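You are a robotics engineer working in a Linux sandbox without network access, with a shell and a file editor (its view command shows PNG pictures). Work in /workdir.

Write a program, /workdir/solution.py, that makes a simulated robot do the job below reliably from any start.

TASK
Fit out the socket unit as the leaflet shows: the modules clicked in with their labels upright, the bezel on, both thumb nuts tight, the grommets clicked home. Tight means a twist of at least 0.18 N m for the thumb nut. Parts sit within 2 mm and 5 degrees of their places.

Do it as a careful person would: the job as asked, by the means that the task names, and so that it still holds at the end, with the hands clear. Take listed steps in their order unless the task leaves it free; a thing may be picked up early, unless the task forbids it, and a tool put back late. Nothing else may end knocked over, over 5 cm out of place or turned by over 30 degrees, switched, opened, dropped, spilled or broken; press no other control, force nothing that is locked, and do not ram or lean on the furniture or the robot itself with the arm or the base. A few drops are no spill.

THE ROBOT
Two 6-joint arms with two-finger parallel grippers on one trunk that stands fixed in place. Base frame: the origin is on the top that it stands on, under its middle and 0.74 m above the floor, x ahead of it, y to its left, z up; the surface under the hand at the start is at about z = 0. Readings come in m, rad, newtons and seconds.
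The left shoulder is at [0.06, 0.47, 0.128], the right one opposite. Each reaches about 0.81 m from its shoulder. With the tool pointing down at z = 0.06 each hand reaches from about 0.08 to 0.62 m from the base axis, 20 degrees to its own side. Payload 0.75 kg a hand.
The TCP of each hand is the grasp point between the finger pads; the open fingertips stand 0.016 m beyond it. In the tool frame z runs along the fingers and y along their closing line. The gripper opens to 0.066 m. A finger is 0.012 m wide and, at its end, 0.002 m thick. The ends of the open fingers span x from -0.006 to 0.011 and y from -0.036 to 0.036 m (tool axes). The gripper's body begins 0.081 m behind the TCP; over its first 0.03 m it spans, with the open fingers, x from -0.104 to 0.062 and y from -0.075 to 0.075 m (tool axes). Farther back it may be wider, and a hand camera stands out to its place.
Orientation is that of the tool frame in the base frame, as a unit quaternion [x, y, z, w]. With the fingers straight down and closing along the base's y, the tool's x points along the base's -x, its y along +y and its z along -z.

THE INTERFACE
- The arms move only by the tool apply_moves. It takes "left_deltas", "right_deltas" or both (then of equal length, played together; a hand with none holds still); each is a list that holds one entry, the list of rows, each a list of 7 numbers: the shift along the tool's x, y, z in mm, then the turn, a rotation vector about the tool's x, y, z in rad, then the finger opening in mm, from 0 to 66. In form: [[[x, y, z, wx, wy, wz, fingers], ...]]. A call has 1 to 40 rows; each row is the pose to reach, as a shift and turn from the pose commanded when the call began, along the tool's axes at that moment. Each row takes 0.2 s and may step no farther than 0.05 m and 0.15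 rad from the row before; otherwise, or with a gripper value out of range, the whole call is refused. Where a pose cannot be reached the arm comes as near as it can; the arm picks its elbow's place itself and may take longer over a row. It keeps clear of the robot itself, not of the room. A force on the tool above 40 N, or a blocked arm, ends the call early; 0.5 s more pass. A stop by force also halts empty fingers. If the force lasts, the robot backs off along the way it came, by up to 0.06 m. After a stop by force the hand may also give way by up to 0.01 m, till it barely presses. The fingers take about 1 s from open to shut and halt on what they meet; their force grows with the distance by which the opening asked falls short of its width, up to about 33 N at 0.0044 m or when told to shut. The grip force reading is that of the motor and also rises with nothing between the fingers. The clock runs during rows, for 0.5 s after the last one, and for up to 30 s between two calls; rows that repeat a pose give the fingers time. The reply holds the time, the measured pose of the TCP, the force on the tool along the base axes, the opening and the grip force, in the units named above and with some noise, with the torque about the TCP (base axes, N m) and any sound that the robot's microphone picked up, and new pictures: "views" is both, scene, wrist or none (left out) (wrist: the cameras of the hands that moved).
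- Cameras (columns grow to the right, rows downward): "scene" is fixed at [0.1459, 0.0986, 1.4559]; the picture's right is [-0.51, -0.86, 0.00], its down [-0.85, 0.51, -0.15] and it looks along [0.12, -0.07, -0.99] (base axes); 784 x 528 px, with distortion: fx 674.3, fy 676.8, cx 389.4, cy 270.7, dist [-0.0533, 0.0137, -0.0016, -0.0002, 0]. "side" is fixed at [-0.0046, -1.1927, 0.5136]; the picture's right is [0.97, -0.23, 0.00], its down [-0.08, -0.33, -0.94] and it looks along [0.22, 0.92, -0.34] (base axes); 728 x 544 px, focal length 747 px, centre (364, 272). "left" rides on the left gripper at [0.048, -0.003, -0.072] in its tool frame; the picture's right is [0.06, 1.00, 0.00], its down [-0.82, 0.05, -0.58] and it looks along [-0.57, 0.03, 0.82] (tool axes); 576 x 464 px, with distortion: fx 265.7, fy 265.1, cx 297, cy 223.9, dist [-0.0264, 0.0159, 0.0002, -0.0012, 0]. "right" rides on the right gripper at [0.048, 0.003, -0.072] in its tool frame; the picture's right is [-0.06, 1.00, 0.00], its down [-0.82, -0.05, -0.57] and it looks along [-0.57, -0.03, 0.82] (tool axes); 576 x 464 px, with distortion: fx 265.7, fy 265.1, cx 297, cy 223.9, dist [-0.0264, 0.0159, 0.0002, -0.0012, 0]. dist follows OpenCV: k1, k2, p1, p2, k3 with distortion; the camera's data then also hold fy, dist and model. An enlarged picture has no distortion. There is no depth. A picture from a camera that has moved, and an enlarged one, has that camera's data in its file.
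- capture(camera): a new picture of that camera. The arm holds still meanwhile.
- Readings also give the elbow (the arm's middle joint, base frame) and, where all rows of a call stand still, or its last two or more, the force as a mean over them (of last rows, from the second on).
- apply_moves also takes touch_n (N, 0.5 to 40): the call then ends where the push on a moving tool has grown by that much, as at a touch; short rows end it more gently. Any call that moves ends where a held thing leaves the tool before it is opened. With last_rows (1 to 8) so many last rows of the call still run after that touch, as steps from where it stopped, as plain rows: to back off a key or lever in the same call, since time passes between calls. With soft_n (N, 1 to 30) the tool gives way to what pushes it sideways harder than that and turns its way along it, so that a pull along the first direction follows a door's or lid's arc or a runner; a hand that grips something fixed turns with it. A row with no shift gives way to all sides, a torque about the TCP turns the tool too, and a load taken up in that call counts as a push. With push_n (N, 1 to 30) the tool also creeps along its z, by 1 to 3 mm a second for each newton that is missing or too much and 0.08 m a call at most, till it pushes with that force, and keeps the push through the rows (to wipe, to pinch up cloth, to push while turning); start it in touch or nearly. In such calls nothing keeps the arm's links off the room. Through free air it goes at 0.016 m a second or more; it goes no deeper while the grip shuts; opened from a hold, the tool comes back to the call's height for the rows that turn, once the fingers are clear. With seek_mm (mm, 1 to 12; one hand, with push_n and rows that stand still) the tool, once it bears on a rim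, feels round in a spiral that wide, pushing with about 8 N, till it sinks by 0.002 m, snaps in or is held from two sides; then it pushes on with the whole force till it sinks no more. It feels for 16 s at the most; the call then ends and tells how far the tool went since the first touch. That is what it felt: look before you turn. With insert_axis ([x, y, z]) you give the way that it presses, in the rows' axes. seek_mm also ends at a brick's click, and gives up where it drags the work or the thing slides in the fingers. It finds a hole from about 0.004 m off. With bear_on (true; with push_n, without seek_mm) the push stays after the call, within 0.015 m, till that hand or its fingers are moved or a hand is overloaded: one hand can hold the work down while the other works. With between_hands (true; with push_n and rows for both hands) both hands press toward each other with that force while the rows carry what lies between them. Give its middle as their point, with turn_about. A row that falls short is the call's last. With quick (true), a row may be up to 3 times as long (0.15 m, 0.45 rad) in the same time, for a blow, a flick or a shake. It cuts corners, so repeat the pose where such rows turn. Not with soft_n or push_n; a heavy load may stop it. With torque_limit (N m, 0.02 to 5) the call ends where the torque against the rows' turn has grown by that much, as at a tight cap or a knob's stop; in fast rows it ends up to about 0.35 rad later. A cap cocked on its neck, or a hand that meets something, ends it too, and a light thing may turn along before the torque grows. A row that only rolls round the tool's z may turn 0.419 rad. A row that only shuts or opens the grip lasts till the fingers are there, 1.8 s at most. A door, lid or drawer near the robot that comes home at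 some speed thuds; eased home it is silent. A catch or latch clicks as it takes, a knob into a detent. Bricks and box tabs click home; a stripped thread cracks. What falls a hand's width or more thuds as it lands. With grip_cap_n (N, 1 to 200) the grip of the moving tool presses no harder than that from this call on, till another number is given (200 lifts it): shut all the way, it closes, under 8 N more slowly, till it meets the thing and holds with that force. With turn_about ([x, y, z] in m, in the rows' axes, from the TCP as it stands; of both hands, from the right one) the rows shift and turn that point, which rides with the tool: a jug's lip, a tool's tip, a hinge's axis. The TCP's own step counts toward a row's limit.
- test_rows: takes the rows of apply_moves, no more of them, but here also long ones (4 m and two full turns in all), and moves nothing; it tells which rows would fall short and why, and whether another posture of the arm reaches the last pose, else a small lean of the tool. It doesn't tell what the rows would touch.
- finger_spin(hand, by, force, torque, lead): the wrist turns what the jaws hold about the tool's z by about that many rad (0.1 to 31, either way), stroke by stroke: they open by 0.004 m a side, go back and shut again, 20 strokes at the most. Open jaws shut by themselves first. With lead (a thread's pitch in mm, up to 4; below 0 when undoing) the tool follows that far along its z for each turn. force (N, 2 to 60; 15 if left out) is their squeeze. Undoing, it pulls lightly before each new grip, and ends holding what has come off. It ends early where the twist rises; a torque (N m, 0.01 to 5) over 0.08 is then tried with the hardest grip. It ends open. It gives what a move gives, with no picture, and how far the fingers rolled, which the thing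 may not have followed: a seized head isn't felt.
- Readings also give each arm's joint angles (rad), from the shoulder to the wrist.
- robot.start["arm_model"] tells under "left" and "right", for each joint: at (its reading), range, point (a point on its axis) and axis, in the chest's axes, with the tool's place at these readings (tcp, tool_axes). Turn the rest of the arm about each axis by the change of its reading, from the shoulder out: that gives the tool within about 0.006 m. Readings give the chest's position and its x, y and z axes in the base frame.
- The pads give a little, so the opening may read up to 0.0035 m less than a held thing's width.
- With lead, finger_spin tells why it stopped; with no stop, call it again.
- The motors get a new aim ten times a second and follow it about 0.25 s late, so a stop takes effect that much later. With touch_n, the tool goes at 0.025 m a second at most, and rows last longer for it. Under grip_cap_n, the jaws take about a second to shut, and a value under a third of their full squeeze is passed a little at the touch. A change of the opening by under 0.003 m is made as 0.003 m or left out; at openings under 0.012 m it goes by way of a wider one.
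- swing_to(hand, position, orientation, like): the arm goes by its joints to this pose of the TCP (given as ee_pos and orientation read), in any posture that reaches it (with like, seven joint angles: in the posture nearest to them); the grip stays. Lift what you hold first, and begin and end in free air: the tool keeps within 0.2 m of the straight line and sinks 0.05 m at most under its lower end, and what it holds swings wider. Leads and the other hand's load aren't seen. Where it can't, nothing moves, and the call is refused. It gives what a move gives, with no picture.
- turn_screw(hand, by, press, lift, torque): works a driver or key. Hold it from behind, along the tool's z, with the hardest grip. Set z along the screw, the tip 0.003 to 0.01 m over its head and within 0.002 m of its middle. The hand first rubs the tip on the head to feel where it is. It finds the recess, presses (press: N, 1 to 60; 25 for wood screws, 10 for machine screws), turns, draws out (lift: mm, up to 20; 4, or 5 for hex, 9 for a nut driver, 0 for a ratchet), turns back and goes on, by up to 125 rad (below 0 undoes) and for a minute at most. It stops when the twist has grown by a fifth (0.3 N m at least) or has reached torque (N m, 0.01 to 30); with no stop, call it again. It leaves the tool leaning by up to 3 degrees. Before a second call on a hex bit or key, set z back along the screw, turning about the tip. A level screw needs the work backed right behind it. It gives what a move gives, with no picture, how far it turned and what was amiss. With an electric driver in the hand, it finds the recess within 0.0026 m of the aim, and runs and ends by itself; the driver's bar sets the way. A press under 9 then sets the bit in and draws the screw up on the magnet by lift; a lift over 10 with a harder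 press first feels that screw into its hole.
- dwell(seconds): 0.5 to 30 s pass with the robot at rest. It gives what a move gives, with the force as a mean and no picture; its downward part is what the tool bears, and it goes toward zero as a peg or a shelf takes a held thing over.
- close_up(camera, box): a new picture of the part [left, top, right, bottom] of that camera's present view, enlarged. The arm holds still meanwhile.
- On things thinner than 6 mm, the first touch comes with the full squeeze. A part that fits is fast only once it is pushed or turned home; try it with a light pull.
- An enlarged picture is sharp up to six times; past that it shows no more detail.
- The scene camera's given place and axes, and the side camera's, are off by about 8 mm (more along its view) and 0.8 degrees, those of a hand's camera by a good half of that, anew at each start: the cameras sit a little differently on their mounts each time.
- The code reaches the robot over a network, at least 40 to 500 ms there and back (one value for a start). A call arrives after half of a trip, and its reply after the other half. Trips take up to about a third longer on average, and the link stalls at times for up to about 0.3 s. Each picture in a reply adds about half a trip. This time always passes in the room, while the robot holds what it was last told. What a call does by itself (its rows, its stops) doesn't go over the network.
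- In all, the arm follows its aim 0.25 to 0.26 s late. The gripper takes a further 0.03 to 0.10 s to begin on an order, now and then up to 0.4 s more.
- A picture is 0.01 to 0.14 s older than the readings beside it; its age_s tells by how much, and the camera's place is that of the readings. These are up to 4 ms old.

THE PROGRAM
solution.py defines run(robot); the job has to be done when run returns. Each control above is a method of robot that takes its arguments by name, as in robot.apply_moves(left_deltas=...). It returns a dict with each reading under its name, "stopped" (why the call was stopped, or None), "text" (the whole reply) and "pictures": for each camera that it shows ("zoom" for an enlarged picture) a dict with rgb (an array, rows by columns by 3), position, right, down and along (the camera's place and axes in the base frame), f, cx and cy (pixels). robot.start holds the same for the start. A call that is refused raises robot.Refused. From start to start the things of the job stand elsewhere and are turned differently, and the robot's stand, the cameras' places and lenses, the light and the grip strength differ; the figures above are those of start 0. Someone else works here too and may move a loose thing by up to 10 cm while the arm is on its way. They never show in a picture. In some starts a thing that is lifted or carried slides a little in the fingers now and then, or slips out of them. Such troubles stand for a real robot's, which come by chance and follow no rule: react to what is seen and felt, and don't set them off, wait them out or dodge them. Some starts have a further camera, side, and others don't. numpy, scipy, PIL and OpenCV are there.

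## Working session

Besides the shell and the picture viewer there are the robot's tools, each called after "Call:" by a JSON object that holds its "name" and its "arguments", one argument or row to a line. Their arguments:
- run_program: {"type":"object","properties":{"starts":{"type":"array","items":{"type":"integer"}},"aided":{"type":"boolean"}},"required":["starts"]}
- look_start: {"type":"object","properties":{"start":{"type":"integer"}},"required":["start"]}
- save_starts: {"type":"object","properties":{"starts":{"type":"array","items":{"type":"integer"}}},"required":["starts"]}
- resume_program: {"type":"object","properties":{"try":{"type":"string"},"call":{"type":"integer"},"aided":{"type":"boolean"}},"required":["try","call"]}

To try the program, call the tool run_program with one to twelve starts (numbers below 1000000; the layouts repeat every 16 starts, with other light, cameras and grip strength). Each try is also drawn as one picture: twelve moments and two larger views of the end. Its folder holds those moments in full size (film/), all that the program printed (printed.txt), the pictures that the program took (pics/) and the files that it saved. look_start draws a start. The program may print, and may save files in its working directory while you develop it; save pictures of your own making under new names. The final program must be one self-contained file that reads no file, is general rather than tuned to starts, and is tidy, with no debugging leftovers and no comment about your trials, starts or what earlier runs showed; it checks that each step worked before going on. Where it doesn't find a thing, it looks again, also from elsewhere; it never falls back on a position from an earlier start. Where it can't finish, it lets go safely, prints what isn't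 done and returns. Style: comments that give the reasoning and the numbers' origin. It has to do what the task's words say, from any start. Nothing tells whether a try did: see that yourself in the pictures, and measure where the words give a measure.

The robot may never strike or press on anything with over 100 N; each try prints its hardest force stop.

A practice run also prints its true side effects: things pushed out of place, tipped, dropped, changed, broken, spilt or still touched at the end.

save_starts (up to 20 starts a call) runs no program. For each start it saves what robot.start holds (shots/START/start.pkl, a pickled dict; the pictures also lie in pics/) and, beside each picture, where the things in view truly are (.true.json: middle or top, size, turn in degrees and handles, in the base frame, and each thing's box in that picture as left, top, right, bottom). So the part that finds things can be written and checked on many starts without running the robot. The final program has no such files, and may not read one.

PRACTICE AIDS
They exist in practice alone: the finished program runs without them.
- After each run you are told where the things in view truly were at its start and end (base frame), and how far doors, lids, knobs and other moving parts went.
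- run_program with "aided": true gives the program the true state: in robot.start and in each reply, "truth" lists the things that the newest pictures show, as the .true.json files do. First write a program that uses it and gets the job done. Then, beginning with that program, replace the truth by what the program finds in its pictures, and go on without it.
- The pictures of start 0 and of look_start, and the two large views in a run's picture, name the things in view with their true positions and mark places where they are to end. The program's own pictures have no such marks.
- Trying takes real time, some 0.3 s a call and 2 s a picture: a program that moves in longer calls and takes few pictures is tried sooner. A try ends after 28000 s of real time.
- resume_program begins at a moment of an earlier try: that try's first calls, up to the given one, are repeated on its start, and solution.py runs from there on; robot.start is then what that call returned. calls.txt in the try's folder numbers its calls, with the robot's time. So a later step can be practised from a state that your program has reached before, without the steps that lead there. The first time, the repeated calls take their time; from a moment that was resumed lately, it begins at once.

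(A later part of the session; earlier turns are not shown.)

```bash
cd /workdir && cat src/e_parts.py src/f_cal.py
```

```text
# ---------------------------------------------------------------- the parts (as measured, in mm)

HOUSING_TOP, CAP, MODULE_HEIGHT = 45 * MM, 9 * MM, 39 * MM
BIG_BAYS = [(x, 23.5) for x in (-46, 0, 46)]
SMALL_BAYS = [(23 * (k - 2.5), -23.5) for k in range(6)]
STUDS = [(-100, -32), (100, -32)]
CABLE_HOLES = [(-100, 26), (100, 26)]


class Grasp:
    """The tool's pose in a part's frame, and the width between the fingers.

    The fingers close along the part's y turned by yaw, lean about that line, and have the middle
    of their tips at the anchor. Flipped, the hand is turned half round.
    """

    def __init__(self, anchor, width, yaw, lean, flip):
        self.width, self.yaw, self.lean, self.flip = width * MM, yaw, lean, flip
        self.pose = (shift(np.multiply(anchor, MM)) @ turn(Z * yaw * DEG) @ turn(Y * lean * DEG) @ DOWN
                     @ turn(Z * flip * np.pi) @ shift(-Z * TIP))


def grasps_round(widths, depth, height):
    """Grasps from all round a part; widths gives, for each yaw, its width at the top and at the foot."""
    grasps = []
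    for yaw, (top, foot) in widths.items():
        for lean, flip in itertools.product((0, 12, 22, 32, 48, 57, 62, 90, 122, 150, 180), (0, 1)):
            # The lower corner of a leaning fingertip, 6 mm from its middle, keeps to the depth.
            z = -depth + 6 * np.sin(lean * DEG) if lean < 40 else -min(depth - 1, height / 2)
            anchor, width = ((0, 0, z), top) if lean < 110 else ((0, 0, min(10 - height, -height / 3)), foot)
            grasps += [Grasp(anchor, width, yaw, side * lean, flip) for side in (1, -1)[:1 + (0 < lean < 180)]]
    return grasps


class Kind:
    """A shape with its telling colour, the ways it can rest on the table and the ways to hold it.

    rests are poses over the table's origin, upright first. After a turn about its z by the
    period (degrees) its outline is the same, and after one by each of `same` the whole part is.
    entry is how far above its seat it first meets its bay, hole or stud, perch how far above it
    it then comes to rest by its weight, and pushes are the ways to set the fingertips on or round it.
    """

    def __init__(self, shape, colour, tips=(), period=360, same=(0,), grasps=(), lift=0.0,
                 entry=0.0, perch=0.0, pushes=()):
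        self.shape, self.colour, self.period, self.grasps = shape, colour, period, list(grasps)
        self.entry, self.perch, self.pushes = entry * MM, perch * MM, pushes
        self.same = [turn(Z * angle * DEG) for angle in same]
        self.rests = []
        for vector in ((0, 0, 0), *tips):
            R = turn(np.multiply(vector, DEG))
            x, y, _ = carry(R, shape.middle)
            self.rests.append(shift(-x, -y, lift - carry(R, shape.corners)[:, 2].min()) @ R)

    def rested(self, T):
        """The nearest pose in which it would truly rest on the table."""
        rest = max(self.rests, key=lambda rest: rest[2, :3] @ T[2, :3])
        M = T[:3, :3] @ rest[:3, :3].T
        x, y, _ = carry(T, self.shape.middle)
        return shift(x, y, 0) @ turn(Z * np.arctan2(M[1, 0] - M[0, 1], M[0, 0] + M[1, 1])) @ rest

    def headings(self, rest, step):
        """That rest at all headings that look different."""
        span = self.period if abs(rest[2, 2]) > 0.9 else 360
        return [turn(Z * angle * DEG) @ rest for angle in np.arange(0, span, step)]


def housing_shape():
    """Its origin is the middle of its top, and y points to the row of big bays."""
    box = slab(250, 124, -45, 0)
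    edges = edges_of(box)
    for place in CABLE_HOLES:
        edges += rim(drum(24.5, 0, -0.7, *place, sides=16))
    for place in BIG_BAYS + SMALL_BAYS:
        edges += rim(slab(42.5 if place in BIG_BAYS else 19.5, 41.5, 0, -0.7, *place))
    ends = np.array([(x, y, 0) for x in (-119, -80, 80, 119) for y in (-54, -18, 2, 54)]) * MM
    holes = np.array([(x, y + 4 * k, 0) for x, y in CABLE_HOLES + SMALL_BAYS for k in (-1, 0, 1)]) * MM
    studs = [drum(6, 0, 20, *place, sides=8) for place in STUDS]
    shape = Shape([box, *studs], edges, [("grey", ends), ("dark", holes)], step=5 * MM)
    shape.solids[0] = planes_of(slab(250, 124, -45, -2))        # so as not to hide the bevelled mouths
    return shape


def pushes_on(opening, yaws):
    return [Grasp((0, 0, 0), opening, yaw, 0, flip) for yaw in yaws for flip in (0, 1)]


def module_kind(width, colour, pushes, marks=(), face=(), same=(0,)):
    """A cap on a body that is 3.3 mm narrower; the origin is the middle of the face."""
    cap, body = slab(width, 44.8, -8.9, 0), slab(width - 3.3, 41.5, -39, -8.9)
    paint = [("dark" if face else colour, skin(cap, 5 * MM)), ("dark", skin(body, 9 * MM)), *face]
    shape = Shape([cap, body], edges_of(cap) + edges_of(body)[4:] + list(marks), paint)
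    # Lying on a side, it rests on the cap's edge and the body's foot, 3 degrees from level.
    return Kind(shape, colour, [(0, 87, 0), (87, 0, 0), (180, 0, 0)], 180, same,
                grasps_round({0: (44.8, 41.5), 90: (width, width - 3.3)}, 8, 39), entry=30, perch=11, pushes=pushes)


def nut_kind():
    body, top = drum(28, -12.2, -1.5), drum(26.2, -14, 0)
    shape = Shape([np.vstack([body, top])], edges_of(body) + rim(top) + rim(drum(6.4, 0, 0, sides=10)),
                  [("brass", skin(body, 5 * MM) * (1, 1, 1.1) + Z * 1.7 * MM)])
    return Kind(shape, "brass", [(0, 90, 0)], 1, range(0, 360, 30),
                grasps_round({0: (28, 28)}, 10, 14), entry=11, perch=6, pushes=pushes_on(38, range(0, 180, 30)))


def grommet_kind():
    flange, top, stem = drum(33.9, -8.2, -1.3), drum(32.2, -1, 0), drum(23.3, -28, -8.2)
    edges = edges_of(flange) + rim(top) + rim(drum(15.5, 0, 0, sides=12)) + rim(drum(23.3, 0, -27))
    shape = Shape([np.vstack([flange, top[24:]]), stem], edges,
                  [("dark", np.vstack([skin(drum(33.9, -8.2, 0), 6 * MM), skin(stem, 8 * MM)]))])
    return Kind(shape, "dark", [(0, 75, 0), (180, 0, 0)], 1, range(0, 360, 30),
                grasps_round({0: (33.9, 23.3)}, 8, 28), entry=20, perch=1, pushes=pushes_on(20, range(0, 180, 30)))


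def bezel_kind():
    rails = ([slab(260, 21, -8, 0, 0, side * 57.5) for side in (-1, 1)]
             + [slab(60.5, 136, -8, 0, side * 99.75, 0) for side in (-1, 1)])
    edges = edges_of(slab(260, 136, -8, 0)) + edges_of(slab(139, 93.8, -8, 0))
    for hole, stud in zip(CABLE_HOLES, STUDS):
        edges += rim(drum(24.9, 0, 0, *hole, sides=16)) + rim(drum(7, 0, 0, *stud, sides=8))
    # The mirror images of the cable holes are solid, which tells its two ends apart.
    spots = [(x, y, 0) for x in (-121, -80, -40, 0, 40, 80, 121) for y in (-57, 57)]
    spots += [(x + k, -22, 0) for x, _ in CABLE_HOLES for k in (-7, 0, 7)]
    shape = Shape(rails, edges, [("light", np.array(spots) * MM)], step=5 * MM)
    # Only the long rails (21 mm) can be held. Its rest is 14 mm high, and its lowest millimetre is bevelled.
    grasps = [Grasp((x, side * 57.5, -7.3 + 6 * np.sin(abs(lean) * DEG)), 21, 0, lean, flip)
              for x in (0, -20, 20) for side in (-1, 1) for lean in (0, -12, 12, -22, 22, -32, 32) for flip in (0, 1)]
    return Kind(shape, "light", grasps=grasps, lift=15 * MM, entry=19, pushes=pushes_on(WIDE / MM, range(0, 180, 30)))


def leaflet_shape():
    """A 420 x 297 mm sheet that leans back on a stand; the origin is under the middle of its lower edge."""
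    lean = shift(0, 0, LEAFLET_FOOT) @ turn(X * LEAFLET_SLOPE)
    sheet = carry(lean, slab(420, 297, -2, 0, 0, 148.5))
    border = carry(lean, np.array([(x, y, 0) for x in np.linspace(-206, 206, 9) for y in (4, 293)]) * MM)
    shape = Shape([np.vstack([sheet, sheet * (1, 1, 0)])], rim(sheet), [("light", border)], step=8 * MM)
    shape.prisms = [carry(lean, slab(424, 30, -60, 0, 0, y)) for y in range(10, 300, 28)]     # a ramp in steps
    return shape


def carton_shape():
    box = slab(260, 200, -110, 0)
    return Shape([box], edges_of(box) + rim(slab(260, 50, 0, 0))[::2], [("card", skin(box, 40 * MM))], step=8 * MM)


LEAFLET_FOOT, LEAFLET_SLOPE = 8 * MM, 60 * DEG
HOUSING, BEZEL = Kind(housing_shape(), "grey"), bezel_kind()
NUT, GROMMET = nut_kind(), grommet_kind()
LEAFLET, CARTON = Kind(leaflet_shape(), "light"), Kind(carton_shape(), "card", period=180)
REST = Kind(Shape([slab(14, 152, -14, 0, x) for x in (-80, 80)] + [slab(172, 14, -14, 0)],
                  rim(slab(172, 150, 0, 0))), "card")
MAINS = module_kind(45.3, "light", pushes_on(20, range(0, 180, 30)), rim(drum(38, 0, 0)), same=(0, 180))
# The fingers pass the switch's rocker, which mustn't be pressed, by 4 mm on either side.
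SWITCH = module_kind(45.3, "red", pushes_on(37.5, [90]), rim(slab(29.5, 21.4, 0, 0, 0, -5.2)),
                     [("red", np.array([(x, y, 0) for x in (-10, -3, 3, 10) for y in (-12, -8, -3, 2)]) * MM)])
SWITCH.period = 360
LABELLED = {"green": "charging", "orange": "laptop", "purple": "video",
            "blue": "blue network", "yellow": "yellow network", "pink": "audio"}


class Thing:
    """One thing of the job: where it is known to be, and where it belongs in the housing's frame."""

    def __init__(self, name, kind, place=None, top=0.0):
        self.name, self.kind, self.shape, self.place = name, kind, kind.shape, place
        self.seat = None if place is None else shift(*np.multiply(place, MM), top)
        self.pose = None            # None while it has to be looked for
        self.lift = None            # once it has been put into its place: how far it stands over its seat
        self.clicked = self.fitted = False
        self.watched = False        # whether the scene camera has seen it where it is
        self.read = False           # whether its face has told which way round it is
        self.tried = collections.Counter()      # for an arm and a grasp, what their failures add to their cost

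    def solids(self):
        return placed(self.pose, self.shape.solids)

    def middle(self):
        return carry(self.pose, self.shape.middle)

    def around(self, margin, pose=None):
        """Points that enclose it with a margin, for an enlarged picture."""
        corners = carry(self.pose if pose is None else pose, self.shape.corners)
        return np.vstack([corners + step for step in cube(0, margin)])


def parts_list():
    """The parts in the order of the leaflet's steps; every label is to be on the side of the big bays."""
    return ([Thing("first mains module", MAINS, BIG_BAYS[0], CAP),
             Thing("second mains module", MAINS, BIG_BAYS[1], CAP),
             Thing("switch module", SWITCH, BIG_BAYS[2], CAP)]
            + [Thing(name + " module", module_kind(22.3, colour, pushes_on(28, [0])), bay, CAP)
               for (colour, name), bay in zip(LABELLED.items(), SMALL_BAYS)]
            + [Thing("bezel", BEZEL, (0, 0), 9 * MM)]
            + [Thing(name + " thumb nut", NUT, stud, 23 * MM) for name, stud in zip(("first", "second"), STUDS)]
            + [Thing(name + " grommet", GROMMET, hole, 17 * MM)
               for name, hole in zip(("first", "second"), CABLE_HOLES)])


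# ---------------------------------------------------------------- room to move

# The robot's own stand, measured in its pictures: the foot and the leaning pole, and the arms' bases.
STAND = ([drum(102, 0, 38), drum(74, 0, 95, -8)]
         + [drum(46, 0, z + 40, -0.36 * (z - 50), sides=12) for z in range(90, 500, 20)]
         + [prism for y in (-470, 470)
            for prism in (drum(205, 0, 20, 60, y), drum(135, 0, 85, 60, y), drum(110, 0, 180, 60, y))])


class Relief:
    """How high a point has to be, over each millimetre of the table, to keep clear of all obstacles."""
    MARGINS = (3, 7, 12, 24)        # mm: for fingertips, fingers, the hand's body, and with room to spare
    CORNER, SIZE = np.array([-400, -800]), (1300, 1600)

    def __init__(self, prisms, left, right):
        self.maps = np.empty((4, *self.SIZE), np.int16)
        prisms = sorted((p / MM for p in prisms), key=lambda p: p[:, 2].max())
        for heights, margin in zip(self.maps, self.MARGINS):
            heights[:] = min(margin, 9)
            for prism in prisms:
                foot = cv2.convexHull(np.round(prism[:, :2] - self.CORNER)[:, ::-1].astype(np.int32))
                top = int(prism[:, 2].max()) + margin
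                cv2.fillConvexPoly(heights, foot, top)
                cv2.polylines(heights, [foot], True, top, 2 * margin)
        self.maps[:, :, :int(right / MM) - self.CORNER[1]] = 2000
        self.maps[:, :, int(left / MM) - self.CORNER[1]:] = 2000

    def spare(self, poses, points, ranks):
        """For each pose, the least height (m) to spare under points that ride with it."""
        world = (np.float32(poses[:, :3, :3] / MM) @ np.float32(points.T)) + np.float32(poses[:, :3, 3:] / MM)
        row, column = (np.clip(world[:, k] - self.CORNER[k] + 0.5, 0, self.SIZE[k] - 1).astype(np.int32)
                       for k in (0, 1))
        return (world[:, 2] - self.maps[ranks, row, column]).min(axis=1) * MM


@functools.cache
def hand_points(opening):
    """Points all over the hand (opening in mm), and which of the margins each has to keep."""
    fingers = []
    for prism in finger_prisms(opening * MM):
        base, tip = prism[4:8], prism[8:]
        for share in (0, 0.08, 0.18, 0.3, 0.45, 0.6, 0.8, 1):
            ring = tip + (base - tip) * share
            fingers += [*ring, *(ring + np.roll(ring, 1, axis=0)) / 2]
    body = np.vstack([outline(prism, 18 * MM) for prism in HAND_BODY[:3]] + [HAND_BODY[3]])
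    body = body[(body[:, 2] > -0.1) | (np.abs(body[:, 0]) > 0.03) | (np.abs(body[:, 1]) > 0.07)]
    points = np.vstack([fingers, body])
    return points, np.digitize(-points[:, 2], (0.0, 0.055))


def reachable(arm, q):
    """Whether joint angles keep clear of the limits, of a stretched elbow and of a straight wrist."""
    low, high = arm.chain.limits.T
    return (((q > low + 0.05) & (q < high - 0.05)).all(axis=-1)
            & (q[..., 2] > 0.5) & (q[..., 2] < 2.98) & (q[..., 4] > 0.3) & (np.abs(q[..., 3]) < 2.0))


# ---------------------------------------------------------------- calibration

# What the robot's description leads one to expect of six joint offsets and of the camera's mount.
USUAL_ERRORS = np.array([.02, .007, .007, .05, .04, .06, .003, .003, .005, .006, .006, .006])


def viewpoints(arm, housing, relief, count):
    """Postures from which pictures of the housing tell the most about the arm's errors."""
    random = np.random.default_rng(0)
    poses = []
    for _ in range(2500):
        R = turn(np.r_[random.normal(0, 0.35, 2), 0]) @ turn(Z * random.uniform(-np.pi, np.pi)) @ DOWN
        # The fingers hide the picture's lower part, so the housing is put above its middle.
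        sight = np.array([random.uniform(-0.35, -0.1), random.uniform(-0.3, 0.3), 1]) * random.uniform(0.2, 0.27)
        if -(R[:3, :3] @ sight)[2] > 0.82 * norm(sight):        # from lower down, bevels falsify its edges
            poses.append(shift(housing[:3, 3] - R[:3, :3] @ (arm.mount[:3, 3] + sight)) @ R)
    poses = np.array(poses)
    q = arm.joints(poses)
    q = q[reachable(arm, q) & (np.abs(q[:, 3]) < 1.3) & (relief.spare(poses, hand_points(66)[0], 3) > 0.02)]
    T, points, axes = arm.chain.forward(q)
    # How the housing seems to move with each error, in units of what a picture resolves.
    eye, axes_of_tool = (T @ arm.mount)[:, None, :3, 3], np.swapaxes(T[:, :3, :3], 1, 2)
    effects = np.concatenate([np.concatenate(pair, axis=2) for pair in (
        (np.cross(axes, housing[:3, 3] - points), axes), (axes_of_tool, 0 * axes_of_tool),
        (np.cross(axes_of_tool, housing[:3, 3] - eye), axes_of_tool))], axis=1)
    effects = np.concatenate([effects * USUAL_ERRORS[:, None], np.tile(0.03 * np.eye(6)[[0, 1, 5]], (len(q), 1, 1))], axis=1)
    effects /= (4e-4, 4e-4, 6e-4, 5e-3, 5e-3, 2e-3)
    gains, known, chosen = effects @ np.swapaxes(effects, 1, 2), np.eye(15), []
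    for _ in range(count):
        worth = np.linalg.slogdet(known + gains)[1]
        worth[chosen] = 0
        chosen.append(int(worth.argmax()))
        known = known + gains[chosen[-1]]
    return sorted(q[chosen], key=lambda joints: joints[5])


def sight_housing(view, shape, housing, sure):
    """The housing in a hand's picture; before any calibration it may seem 50 mm and 8 degrees off."""
    turns, radius = ((-2, 0, 2), 0.025) if sure else (np.arange(-12, 13, 2), 0.07)
    found = search(view, shape, [housing @ turn(Z * a * DEG) for a in turns], radius, scale=700)
    fits = []
    for _, T in found[:1 if sure else 3]:
        # The bays' edges lie close together, so the coarse rounds start from several distances.
        for depth in (0,) if sure else (-0.012, 0, 0.012):
            start = shift(depth * view.pose[:3, 2]) @ T
            fits.append(refine([view], shape, start, doubt([10] * 3, [4] * 3),
                               widths=np.array([4, 3, 2, 1.2, 0.6, 0.3, 0.2]) * MM))
    return max(fits, key=lambda fit: fit.support, default=Fit(housing))


def solve_calibration(sightings, housing):
    """Joint offsets and camera mounts under which all sightings agree on one level housing.

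    sightings holds, for each arm, a list of views with the housing's fit in the camera's frame.
    Gives the housing's pose, and for each arm how badly each sighting agrees (1 is usual).
    """
    arms = [arm for arm in sightings if sightings[arm]]
    floor = doubt([0.3] * 3, [0.12] * 3)
    weights = {arm: np.array([np.linalg.cholesky(np.linalg.inv(np.linalg.inv(fit.information) + floor)).T
                              for _, fit in sightings[arm]]) for arm in arms}

    def unpack(x):
        return nudge(housing, np.r_[x[:2], 0, 0, 0, x[2]]), x[3:].reshape(-1, 12)

    def misses(arm, error, pose):
        q = np.array([view.q for view, _ in sightings[arm]])
        seen = np.array([fit.pose for _, fit in sightings[arm]])
        found = arm.chain.pose(q + error[:6]) @ nudge(MOUNTS[arm.name], error[6:]) @ seen
        turns = Rotation.from_matrix(found[:, :3, :3] @ pose[:3, :3].T).as_rotvec()
        return np.einsum("nij,nj->ni", weights[arm], np.c_[found[:, :3, 3] - pose[:3, 3], turns])

    def residual(x):
        pose, errors = unpack(x)
        return np.concatenate([x[:3] / (0.02, 0.02, 0.03), (errors / USUAL_ERRORS).ravel(),
                               *(misses(arm, error, pose).ravel() for arm, error in zip(arms, errors))])

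    pose, errors = unpack(least_squares(residual, 3 + 12 * len(arms), rounds=6))
    for arm, error in zip(arms, errors):
        arm.offsets, arm.mount = error[:6], nudge(MOUNTS[arm.name], error[6:])
    return pose, {arm: norm(misses(arm, error, pose)) / np.sqrt(6) for arm, error in zip(arms, errors)}
```

```bash
cd /workdir && cat src/g_bench.py src/h_plan.py
```

```text
# ---------------------------------------------------------------- finding things

TABLE = np.stack(np.meshgrid(np.arange(-0.1, 0.68, 0.004), np.arange(-0.68, 0.68, 0.004), [0.014],
                             indexing="ij"), axis=-1)[:, :, 0]
SURE = 0.6          # a search's score is above 0.7 on the thing itself, and below 0.5 on others


def likely_places(view, kind, others):
    """Places on the table that stand out by the kind's colour, the likeliest first."""
    colours = sample(view.rgb, view.project(TABLE))
    share, wood = (colour_map(colours, name) * (view.margin(TABLE) > 0) for name in (kind.colour, "wood"))
    response = (cv2.blur(share, (5, 5)) - cv2.blur(share, (21, 21))) * np.minimum(2 * cv2.blur(wood, (25, 25)), 1)
    places = []
    for _ in range(60):
        row, column = np.unravel_index(response.argmax(), response.shape)
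        if response[row, column] < 0.08 or len(places) == 5:
            break
        if view.clear(TABLE[row, column][None], [*view.blockers, *others], -5 * MM)[0]:
            places.append(TABLE[row, column])
        cv2.circle(response, (int(column), int(row)), 8, 0, -1)
    return places


def fit_near(view, thing, poses, radius, others):
    """The best fit of a thing near one of these poses on the table: its score and its pose."""
    shape = thing.shape
    size = norm(shape.corners - shape.middle).max()
    scale, alone = np.clip(60 / size, 600, 1800), size < 0.05
    others = [planes for planes in others if view.hides(planes, carry(poses[0], shape.middle), size + radius)]
    found = [T for _, T in search(view, shape, poses, radius, others, scale, alone)[:3]]
    # Edges that lie close together can be mixed up, so narrower rounds from other distances follow.
    starts = [(T, 2) for T in found] + [(shift(depth * MM * view.pose[:3, 2]) @ T, 1)
                                        for T in found[:1] for depth in (0, -3, 3)]
    best = (0.0, poses[0])
    for k, (T, width) in enumerate(starts):
        if k >= len(found) and not 0.35 < best[0] < 0.75:
            break
        # It rests on the table, so only a camera's errors make it seem tilted or at another height.
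        tilt = 0.2 if alone else 0.6
        T = refine([view], shape, T, doubt([5, 5, 3], [tilt, tilt, 5]), thing.kind.rested(T), others,
                   widths=np.geomspace(width, 0.2, 5) * MM).pose
        best = max([best, *search(view, shape, [T], 0.0, others, scale, alone)], key=lambda result: result[0])
    return best


def swivelled(thing, pose, angles):
    """A pose turned by each of some angles (degrees) about the upright through the thing's middle."""
    middle = carry(pose, thing.shape.middle)
    return [shift(middle) @ turn(Z * a * DEG) @ shift(-middle) @ pose for a in angles]


def fit_anywhere(view, thing, middle, radius, others=()):
    """A large thing, looked for at all headings within a radius of a point."""
    poses = [shift(*middle, 0) @ T for T in thing.kind.headings(thing.kind.rests[0], 5)]
    poses = [T for T in poses if view.shows(thing.shape, T, thing.shape.points).sum() > 0.3 * len(thing.shape.points)]
    found = search(view, thing.shape, poses, radius, scale=300) if poses else []
    return max((fit_near(view, thing, swivelled(thing, T, (0, -3, 3)), 0.025, others) for _, T in found[:4]),
               key=lambda result: result[0], default=(0.0, None))


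class Bench:
    """What is known of the table, and the moves and looks that keep it up to date."""

    def __init__(self, robot):
        self.robot = robot
        self.scene = Camera(robot, "scene")
        self.arms = [Arm(robot, "left"), Arm(robot, "right")]
        self.housing = Thing("housing", HOUSING)
        self.parts = parts_list()
        self.bezel = next(part for part in self.parts if part.kind is BEZEL)
        self.scenery = []

    def loose(self):
        """The things that lie on the table by themselves."""
        held = [arm.load for arm in self.arms]
        return [self.housing] + [part for part in self.parts if part.lift is None and part not in held]

    def known(self, but=None):
        return [thing for thing in self.loose() + self.scenery if thing.pose is not None and thing is not but]

    def solids(self, but=None):
        return [planes for thing in self.known(but) for planes in thing.solids()]

    def assembly(self, but=None):
        """The shape of the housing with all that has been put into it."""
        shape = HOUSING.shape
        for part in self.parts:
            if part.lift is not None and part is not but:
                shape = shape.joined(part.shape, raised(part.seat, part.lift))
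        return shape

    def relief(self, but=None):
        prisms = [carry(thing.pose, prism) for thing in self.known(but) for prism in thing.shape.prisms]
        # Walls may stand at the table's ends, so the hands stay near the span of the shoulders and the parts.
        ys = [thing.middle()[1] for thing in self.loose() if thing.pose is not None]
        return Relief(STAND + prisms, max([0.55] + [y + 0.1 for y in ys]), min([-0.55] + [y - 0.1 for y in ys]))

    # ------------------------------------------------------------ travel

    def travel(self, arm, T):
        """Take the tool to T by the lowest of several ways that clears everything, load included."""
        for other in self.arms:
            if other is not arm:
                self.park(other)
        self.route(arm, arm.joints(T))

    def route(self, arm, goal):
        if arm.adrift:
            arm.swing(arm.q)
        relief = self.relief()
        points, ranks = hand_points(round(max(arm.opening, arm.asked) / MM))
        if arm.load:
            load = carry(arm.hold, np.vstack([outline(prism, 12 * MM) for prism in arm.load.shape.prisms]))
            points, ranks = np.vstack([points, load]), np.r_[ranks, np.ones(len(load), int)]

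        def lifted(q, height):
            T = raised(arm.chain.pose(q + arm.offsets), height)
            for _ in range(12):         # higher up the reach is shorter, so draw in till it is enough
                if reachable(arm, arm.joints(T)):
                    return arm.joints(T)
                T[:2, 3] += (hub[:2, 3] - T[:2, 3]) * 0.15
            return q

        hub = shift(0.3, 0.5 * arm.chain.shoulder[1], 0.22) @ DOWN
        ways = [[]] + [[lifted(arm.q, h), lifted(goal, h)] for h in (0.03, 0.06, 0.1, 0.16)]
        # A turn of the wrist that sweeps too near something is made over the middle of the arm's own side.
        ways += [[way[0], *(np.r_[arm.joints(hub)[:5], q[5]] for q in way), way[1]] for way in ways[2:]]
        best = None
        for way in ways:
            stops = [arm.q, *way, goal]
            path = np.vstack([way_between(a, b) for a, b in zip(stops, stops[1:])])
            fine = np.vstack([path, (path[1:] + path[:-1]) / 2]) + arm.offsets
            poses = arm.chain.pose(fine)
            # Between its ends a way has to keep the next wider margins.
            ends = np.minimum(*(norm(fine - arm.offsets - q) for q in (arm.q, goal))) < 0.12
            spare = np.where(ends, relief.spare(poses, points, ranks), relief.spare(poses, points, ranks + 1)).min()
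            if best is None or spare > best[0]:
                best = (spare, path)
            if spare > 0.008:
                break
        if best[0] < -0.02:
            raise Mishap(f"the {arm.name} arm has no clear way")
        arm.follow(best[1])

    def parking(self, arm):
        """High over its own base, an arm hides nothing and is out of the other one's way."""
        return arm.joints(shift(0.21, 0.96 * arm.chain.shoulder[1], 0.33) @ DOWN)

    def park(self, arm):
        if norm(arm.q - self.parking(arm)) > 0.2:
            self.route(arm, self.parking(arm))

    # ------------------------------------------------------------ looking

    def overview(self, points=None):
        view = self.scene.look(points)
        view.blockers = [planes for arm in self.arms for planes in arm.shadow()]
        return view

    def spot(self, thing, wide, look):
        """Look for a thing in a wide view, and check the likeliest places in enlarged ones."""
        others, kind = self.solids(thing), thing.kind
        thing.read = False
        if kind in (HOUSING, BEZEL):
            score, pose = fit_anywhere(wide, thing, (0.28, 0.0), 0.38)
            if score > 0.5:
                score, pose = fit_near(look(thing.around(0.02, pose)), thing, [pose], 0.01, others)
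            thing.pose = pose if score > SURE else None
            return
        for place in likely_places(wide, kind, others + list(map(planes_of, STAND))):
            view = look(cube(place, 0.045))
            poses = [shift(*place[:2], 0) @ T for rest in kind.rests for T in kind.headings(rest, 10)]
            score, pose = fit_near(view, thing, poses, 0.028, others)
            if score > SURE:
                thing.pose = pose
                return

    def find(self):
        """Look for all things whose places aren't known: from above, then with the hands' cameras."""
        def missing():
            # Large things come first and dark ones last, when the modules' dark bodies are accounted for.
            return sorted((t for t in self.loose() if t.pose is None),
                          key=lambda t: (t.kind not in (HOUSING, BEZEL), t.kind.colour == "dark"))

        if missing():
            for arm in self.arms:
                self.park(arm)
            wide = self.overview()
            for thing in missing():
                self.spot(thing, wide, self.overview)
                thing.watched = thing.pose is not None
        for arm in self.arms:
            for bearing, reach in itertools.product((0, 45, 90), (0.22, 0.4)):
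                if missing() and not arm.load:
                    way = turn(-Z * np.sign(arm.chain.shoulder[1]) * bearing * DEG)
                    self.travel(arm, shift(arm.chain.shoulder * (1, 1, 0)) @ way @ shift(reach, 0, 0.22)
                                @ turn(Y * 0.3) @ DOWN)
                    wide = arm.look()
                    for thing in missing():
                        self.spot(thing, wide, arm.look)

    def undisturbed(self):
        """Whether all that the scene camera can see is still in its place; what isn't counts as lost."""
        wide = self.overview()
        for thing in self.loose():
            if thing.pose is None or not thing.watched:
                continue
            shape, others = thing.shape, self.solids(thing)
            around = carry(thing.pose, (shape.points - shape.middle) * 1.3 + shape.middle)
            if wide.open_to(around).mean() < 0.9:
                continue
            if fit_near(wide, thing, [thing.pose], 0.012, others)[0] < SURE:
                view = self.overview(thing.around(0.02))
                if fit_near(view, thing, swivelled(thing, thing.pose, (0, -5, 5)), 0.012, others)[0] < SURE - 0.1:
                    thing.pose = None
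        return all(thing.pose is not None for thing in self.loose() if thing.watched)

    # ------------------------------------------------------------ getting ready

    def survey(self):
        """Find the housing and what stands round the work, calibrate on the housing, find the parts."""
        for arm in self.arms:
            arm.swing(self.parking(arm))
        wide = self.overview()
        self.spot(self.housing, wide, self.overview)
        if self.housing.pose is None:
            raise Mishap("the housing wasn't found")
        for kind, middle in ((LEAFLET, (0.62, 0.0)), (CARTON, (0.62, 0.4)), (CARTON, (0.62, -0.4))):
            thing = Thing("scenery", kind)
            score, thing.pose = fit_anywhere(wide, thing, middle, 0.25)
            self.scenery += [thing] if score > 0.45 else []
        self.calibrate()
        # The scene camera's error is what makes the housing seem to be elsewhere.
        view = self.overview(self.housing.around(0.04))
        lever = np.eye(6)
        lever[:3, 3:] = np.cross(np.eye(3), self.housing.pose[:3, 3] - view.pose[:3, 3]).T
        _, pose = fit_near(view, self.housing, swivelled(self.housing, self.housing.pose, (0, -2, 2)), 0.04, ())
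        seen = refine([view], HOUSING.shape, pose, lever @ doubt([8, 8, 12], [0.6] * 3) @ lever.T, self.housing.pose)
        self.scene.fix = self.housing.pose @ inv(seen.pose)
        for thing in self.scenery:
            thing.pose = level(self.scene.fix @ thing.pose, thing.pose[2, 3])
        self.housing.watched = True
        self.find()
        if self.bezel.pose is not None:
            self.scenery.append(Thing("bezel rest", REST))
            self.scenery[-1].pose = level(self.bezel.pose, 14 * MM)

    def calibrate(self):
        """The hands truly lie up to 7 degrees from where they are read; the housing serves as a gauge."""
        sightings = {arm: [] for arm in self.arms}
        shape, housing = HOUSING.shape, level(self.housing.pose, HOUSING_TOP)

        def sight(arm, view, sure):
            fit = sight_housing(view, shape, housing, sure)
            fit.pose = inv(view.pose) @ fit.pose
            return [(view, fit)] if fit.support > 0.45 else []

        for arm in self.arms:
            for q in viewpoints(arm, housing, self.relief(), 9):
                sure = len(sightings[arm]) > 1
                self.travel(arm, arm.chain.pose(q + arm.offsets))
                sightings[arm] += sight(arm, arm.look(carry(housing, shape.corners * 1.1) if sure else None), sure)
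                if sightings[arm]:
                    housing, _ = solve_calibration(sightings, housing)
            self.park(arm)
        # The first pictures were read with poor knowledge, so all are read again, and odd ones left out.
        for arm in self.arms:
            views, sightings[arm] = [view for view, _ in sightings[arm]], []
            for view in views:
                view.pose = arm.chain.pose(view.q + arm.offsets) @ arm.mount
                view.blockers = placed(view.pose @ inv(arm.mount), map(planes_of, finger_prisms(arm.opening)))
                sightings[arm] += sight(arm, view, True)
        housing, misses = solve_calibration(sightings, housing)
        sightings = {arm: [s for s, miss in zip(sightings[arm], misses[arm]) if miss < 2.5] for arm in self.arms}
        self.housing.pose, misses = solve_calibration(sightings, housing)
        self.misses = misses


# ---------------------------------------------------------------- which hand, which grasp, by which way

HOVER = 55 * MM             # over a grasp, so that the fingertips and their load pass over all loose parts
GAPE = 14 * MM              # how much wider than a part the fingers open round it
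REGRASP = 3.0               # the cost of setting a part down to take it anew; an awkward grasp costs 1 to 2


def awkwardness(arm, relief, tools, opening):
    """A cost for each of some poses of the tool: infinite where the arm can't come down to it."""
    q = arm.joints(tools)
    costs = np.full(len(tools), np.inf)
    able = np.flatnonzero(reachable(arm, q) & reachable(arm, arm.joints(raised(tools, HOVER))))
    points, ranks = hand_points(round(min(opening, WIDE) / MM))
    for chunk in np.array_split(able, 1 + len(able) // 500):
        spare = relief.spare(tools[chunk], points, ranks)
        chunk, spare = chunk[spare > 0], spare[spare > 0]
        cramped = relief.spare(tools[chunk], points, ranks + 1) < np.minimum(spare, 0.01) - 0.014
        _, _, elbow, forearm, bend, roll = q[chunk].T
        costs[chunk] = (0.6 * (1 + tools[chunk, 2, 2]) + 0.8 * cramped + np.maximum(0.5 - spare / 0.008, 0)
                        + 0.15 * forearm ** 2 + 0.02 * roll ** 2 + 2 * np.maximum(np.abs(roll) - 2.7, 0)
                        + 2 * np.maximum(0.9 - elbow, 0) + 2 * np.maximum(elbow - 2.7, 0)
                        + 2 * np.maximum(0.6 - bend, 0))
    return costs


class Plan:
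    """The cheapest way to bring a part to its seat, if need be by free spots where it is taken anew.

    A module that lies on its side has to be stood up in that way, and a part that the housing's
    nearer arm can't reach is passed on. Tables of costs run over poses, arms and grasps.
    """

    def __init__(self, bench, part):
        self.arms, self.part, self.kind = bench.arms, part, part.kind
        self.relief, self.housing = bench.relief(but=part), bench.housing.pose

    def costs(self, poses, grasps, same, gape=GAPE):
        """The table of costs, and for each entry which of the turns in `same` gives it."""
        tools = np.array(poses)[:, None, None] @ np.array(same)[:, None] @ np.array([g.pose for g in grasps])
        # The fingers close level, and the hand comes from at least 25 degrees above the table.
        fair = (np.abs(tools[..., 2, 1]) < 0.2) & (tools[..., 2, 2] < -0.42)
        widths = np.array([g.width for g in grasps])
        table = np.full((len(self.arms), *fair.shape), np.inf)
        for (arm, costs), width in itertools.product(zip(self.arms, table), set(widths)):
            chosen = fair & (widths == width)
            if chosen.any():
                costs[chosen] = awkwardness(arm, self.relief, tools[chosen], width + gape)
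        return np.swapaxes(table.min(axis=2), 0, 1), np.swapaxes(table.argmin(axis=2), 0, 1)

    def seats(self):
        """While its face hasn't been read, a part may as well be the other way round."""
        same = self.kind.same
        return same if self.part.read or len(same) > 1 else [np.eye(4), turn(Z * np.pi)]

    def finishing(self, grasps):
        """The cost of fitting it from each grasp; it is let go before the fingers meet its neighbours."""
        lift = min(18 * MM, self.kind.entry - 5 * MM)
        costs, which = self.costs([raised(self.housing @ self.part.seat, lift)], grasps, self.seats(), 8 * MM)
        lean = np.abs([g.lean for g in grasps])
        return np.where(lean > (0 if self.kind is NUT else 32), np.inf, costs[0] + lean / 25), which[0]

    def spots(self, rests):
        """Poses on the table with free room round them."""
        size = norm((self.part.shape.corners - self.part.shape.middle)[:, :2]).max()
        places = np.array([shift(x, y, 0.01) for x in np.arange(0.1, 0.52, 0.05) for y in np.arange(-0.4, 0.41, 0.05)])
        disc = np.vstack([drum(2 * size / MM * share, 0, 0)[:24] for share in (0.3, 0.6, 0.8, 1)])
        places = places[self.relief.spare(places, disc, 3) > 0]
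        return [raised(place, -0.01) @ turn(Z * angle * DEG) @ rest for place in places for rest in rests
                for angle in range(0, 1 if self.kind.period == 1 and abs(rest[2, 2]) > 0.9 else 360, 30)]

    def outlooks(self):
        """Ever fuller answers to what is left to pay from each grasp and from each spot."""
        held = self.finishing(self.kind.grasps)[0]
        yield held, [], np.zeros(0)
        for rests in (self.kind.rests[:1], self.kind.rests):
            spots = self.spots(rests)
            if spots:
                costs = self.costs(spots, self.kind.grasps, self.kind.same)[0]
                # The arms are best known near the housing, and the way on from there is short.
                costs += 1.5 * norm(np.array(spots)[:, :2, 3] - self.housing[:2, 3])[:, None, None]
                for _ in range(3):
                    lying = REGRASP + (costs + held).min(axis=(1, 2))
                    held = np.minimum(held, (costs + lying[:, None, None]).min(axis=0))
                yield held, spots, lying

    def taking(self):
        """The arm, the grasp and the tool's pose with which to take the part."""
        costs, which = (table[0] for table in self.costs([self.part.pose], self.kind.grasps, self.kind.same))
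        for (held, _, _), good in zip(self.outlooks(), (REGRASP, 1e3, 1e3)):
            total = costs + held + [[self.part.tried[arm, g] for g in self.kind.grasps] for arm in self.arms]
            a, g = np.unravel_index(total.argmin(), total.shape)
            if total[a, g] < good:
                grasp = self.kind.grasps[g]
                return self.arms[a], grasp, self.part.pose @ self.kind.same[which[a, g]] @ grasp.pose
        raise Mishap(f"no way was found to take the {self.part.name} to its place")

    def bringing(self, arm):
        """Where the arm is to bring what it holds: a turn of its seat, or else None and a spot."""
        grasp, a = copy.copy(arm.grasp), self.arms.index(arm)
        grasp.pose = inv(arm.hold)
        direct, which = (table[a, 0] for table in self.finishing([grasp]))
        direct = direct if self.part.read else np.inf
        for _, spots, lying in self.outlooks() if direct > REGRASP else ():
            if spots:
                costs, turns = (table[:, a, 0] for table in self.costs(spots, [grasp], self.kind.same))
                k = (costs + lying).argmin()
                if costs[k] + lying[k] < direct:
                    return None, spots[k] @ self.kind.same[turns[k]]
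                if direct < np.inf:
                    break
        if direct == np.inf:
            raise Mishap(f"no place was found for the {self.part.name}")
        return self.kind.same[which], None

    def nearest_spot(self, arm):
        """Any free spot where the arm can set down what it holds."""
        grasp = copy.copy(arm.grasp)
        grasp.pose = inv(arm.hold)
        spots = self.spots(self.kind.rests)
        if spots:
            costs, turns = (table[:, self.arms.index(arm), 0] for table in self.costs(spots, [grasp], self.kind.same))
            k = (costs + 3 * norm(np.array(spots)[:, :3, 3] - arm.pose[:3, 3])).argmin()
            if costs[k] < np.inf:
                return spots[k] @ self.kind.same[turns[k]]
        raise Mishap(f"no place was found for the {self.part.name}")
```

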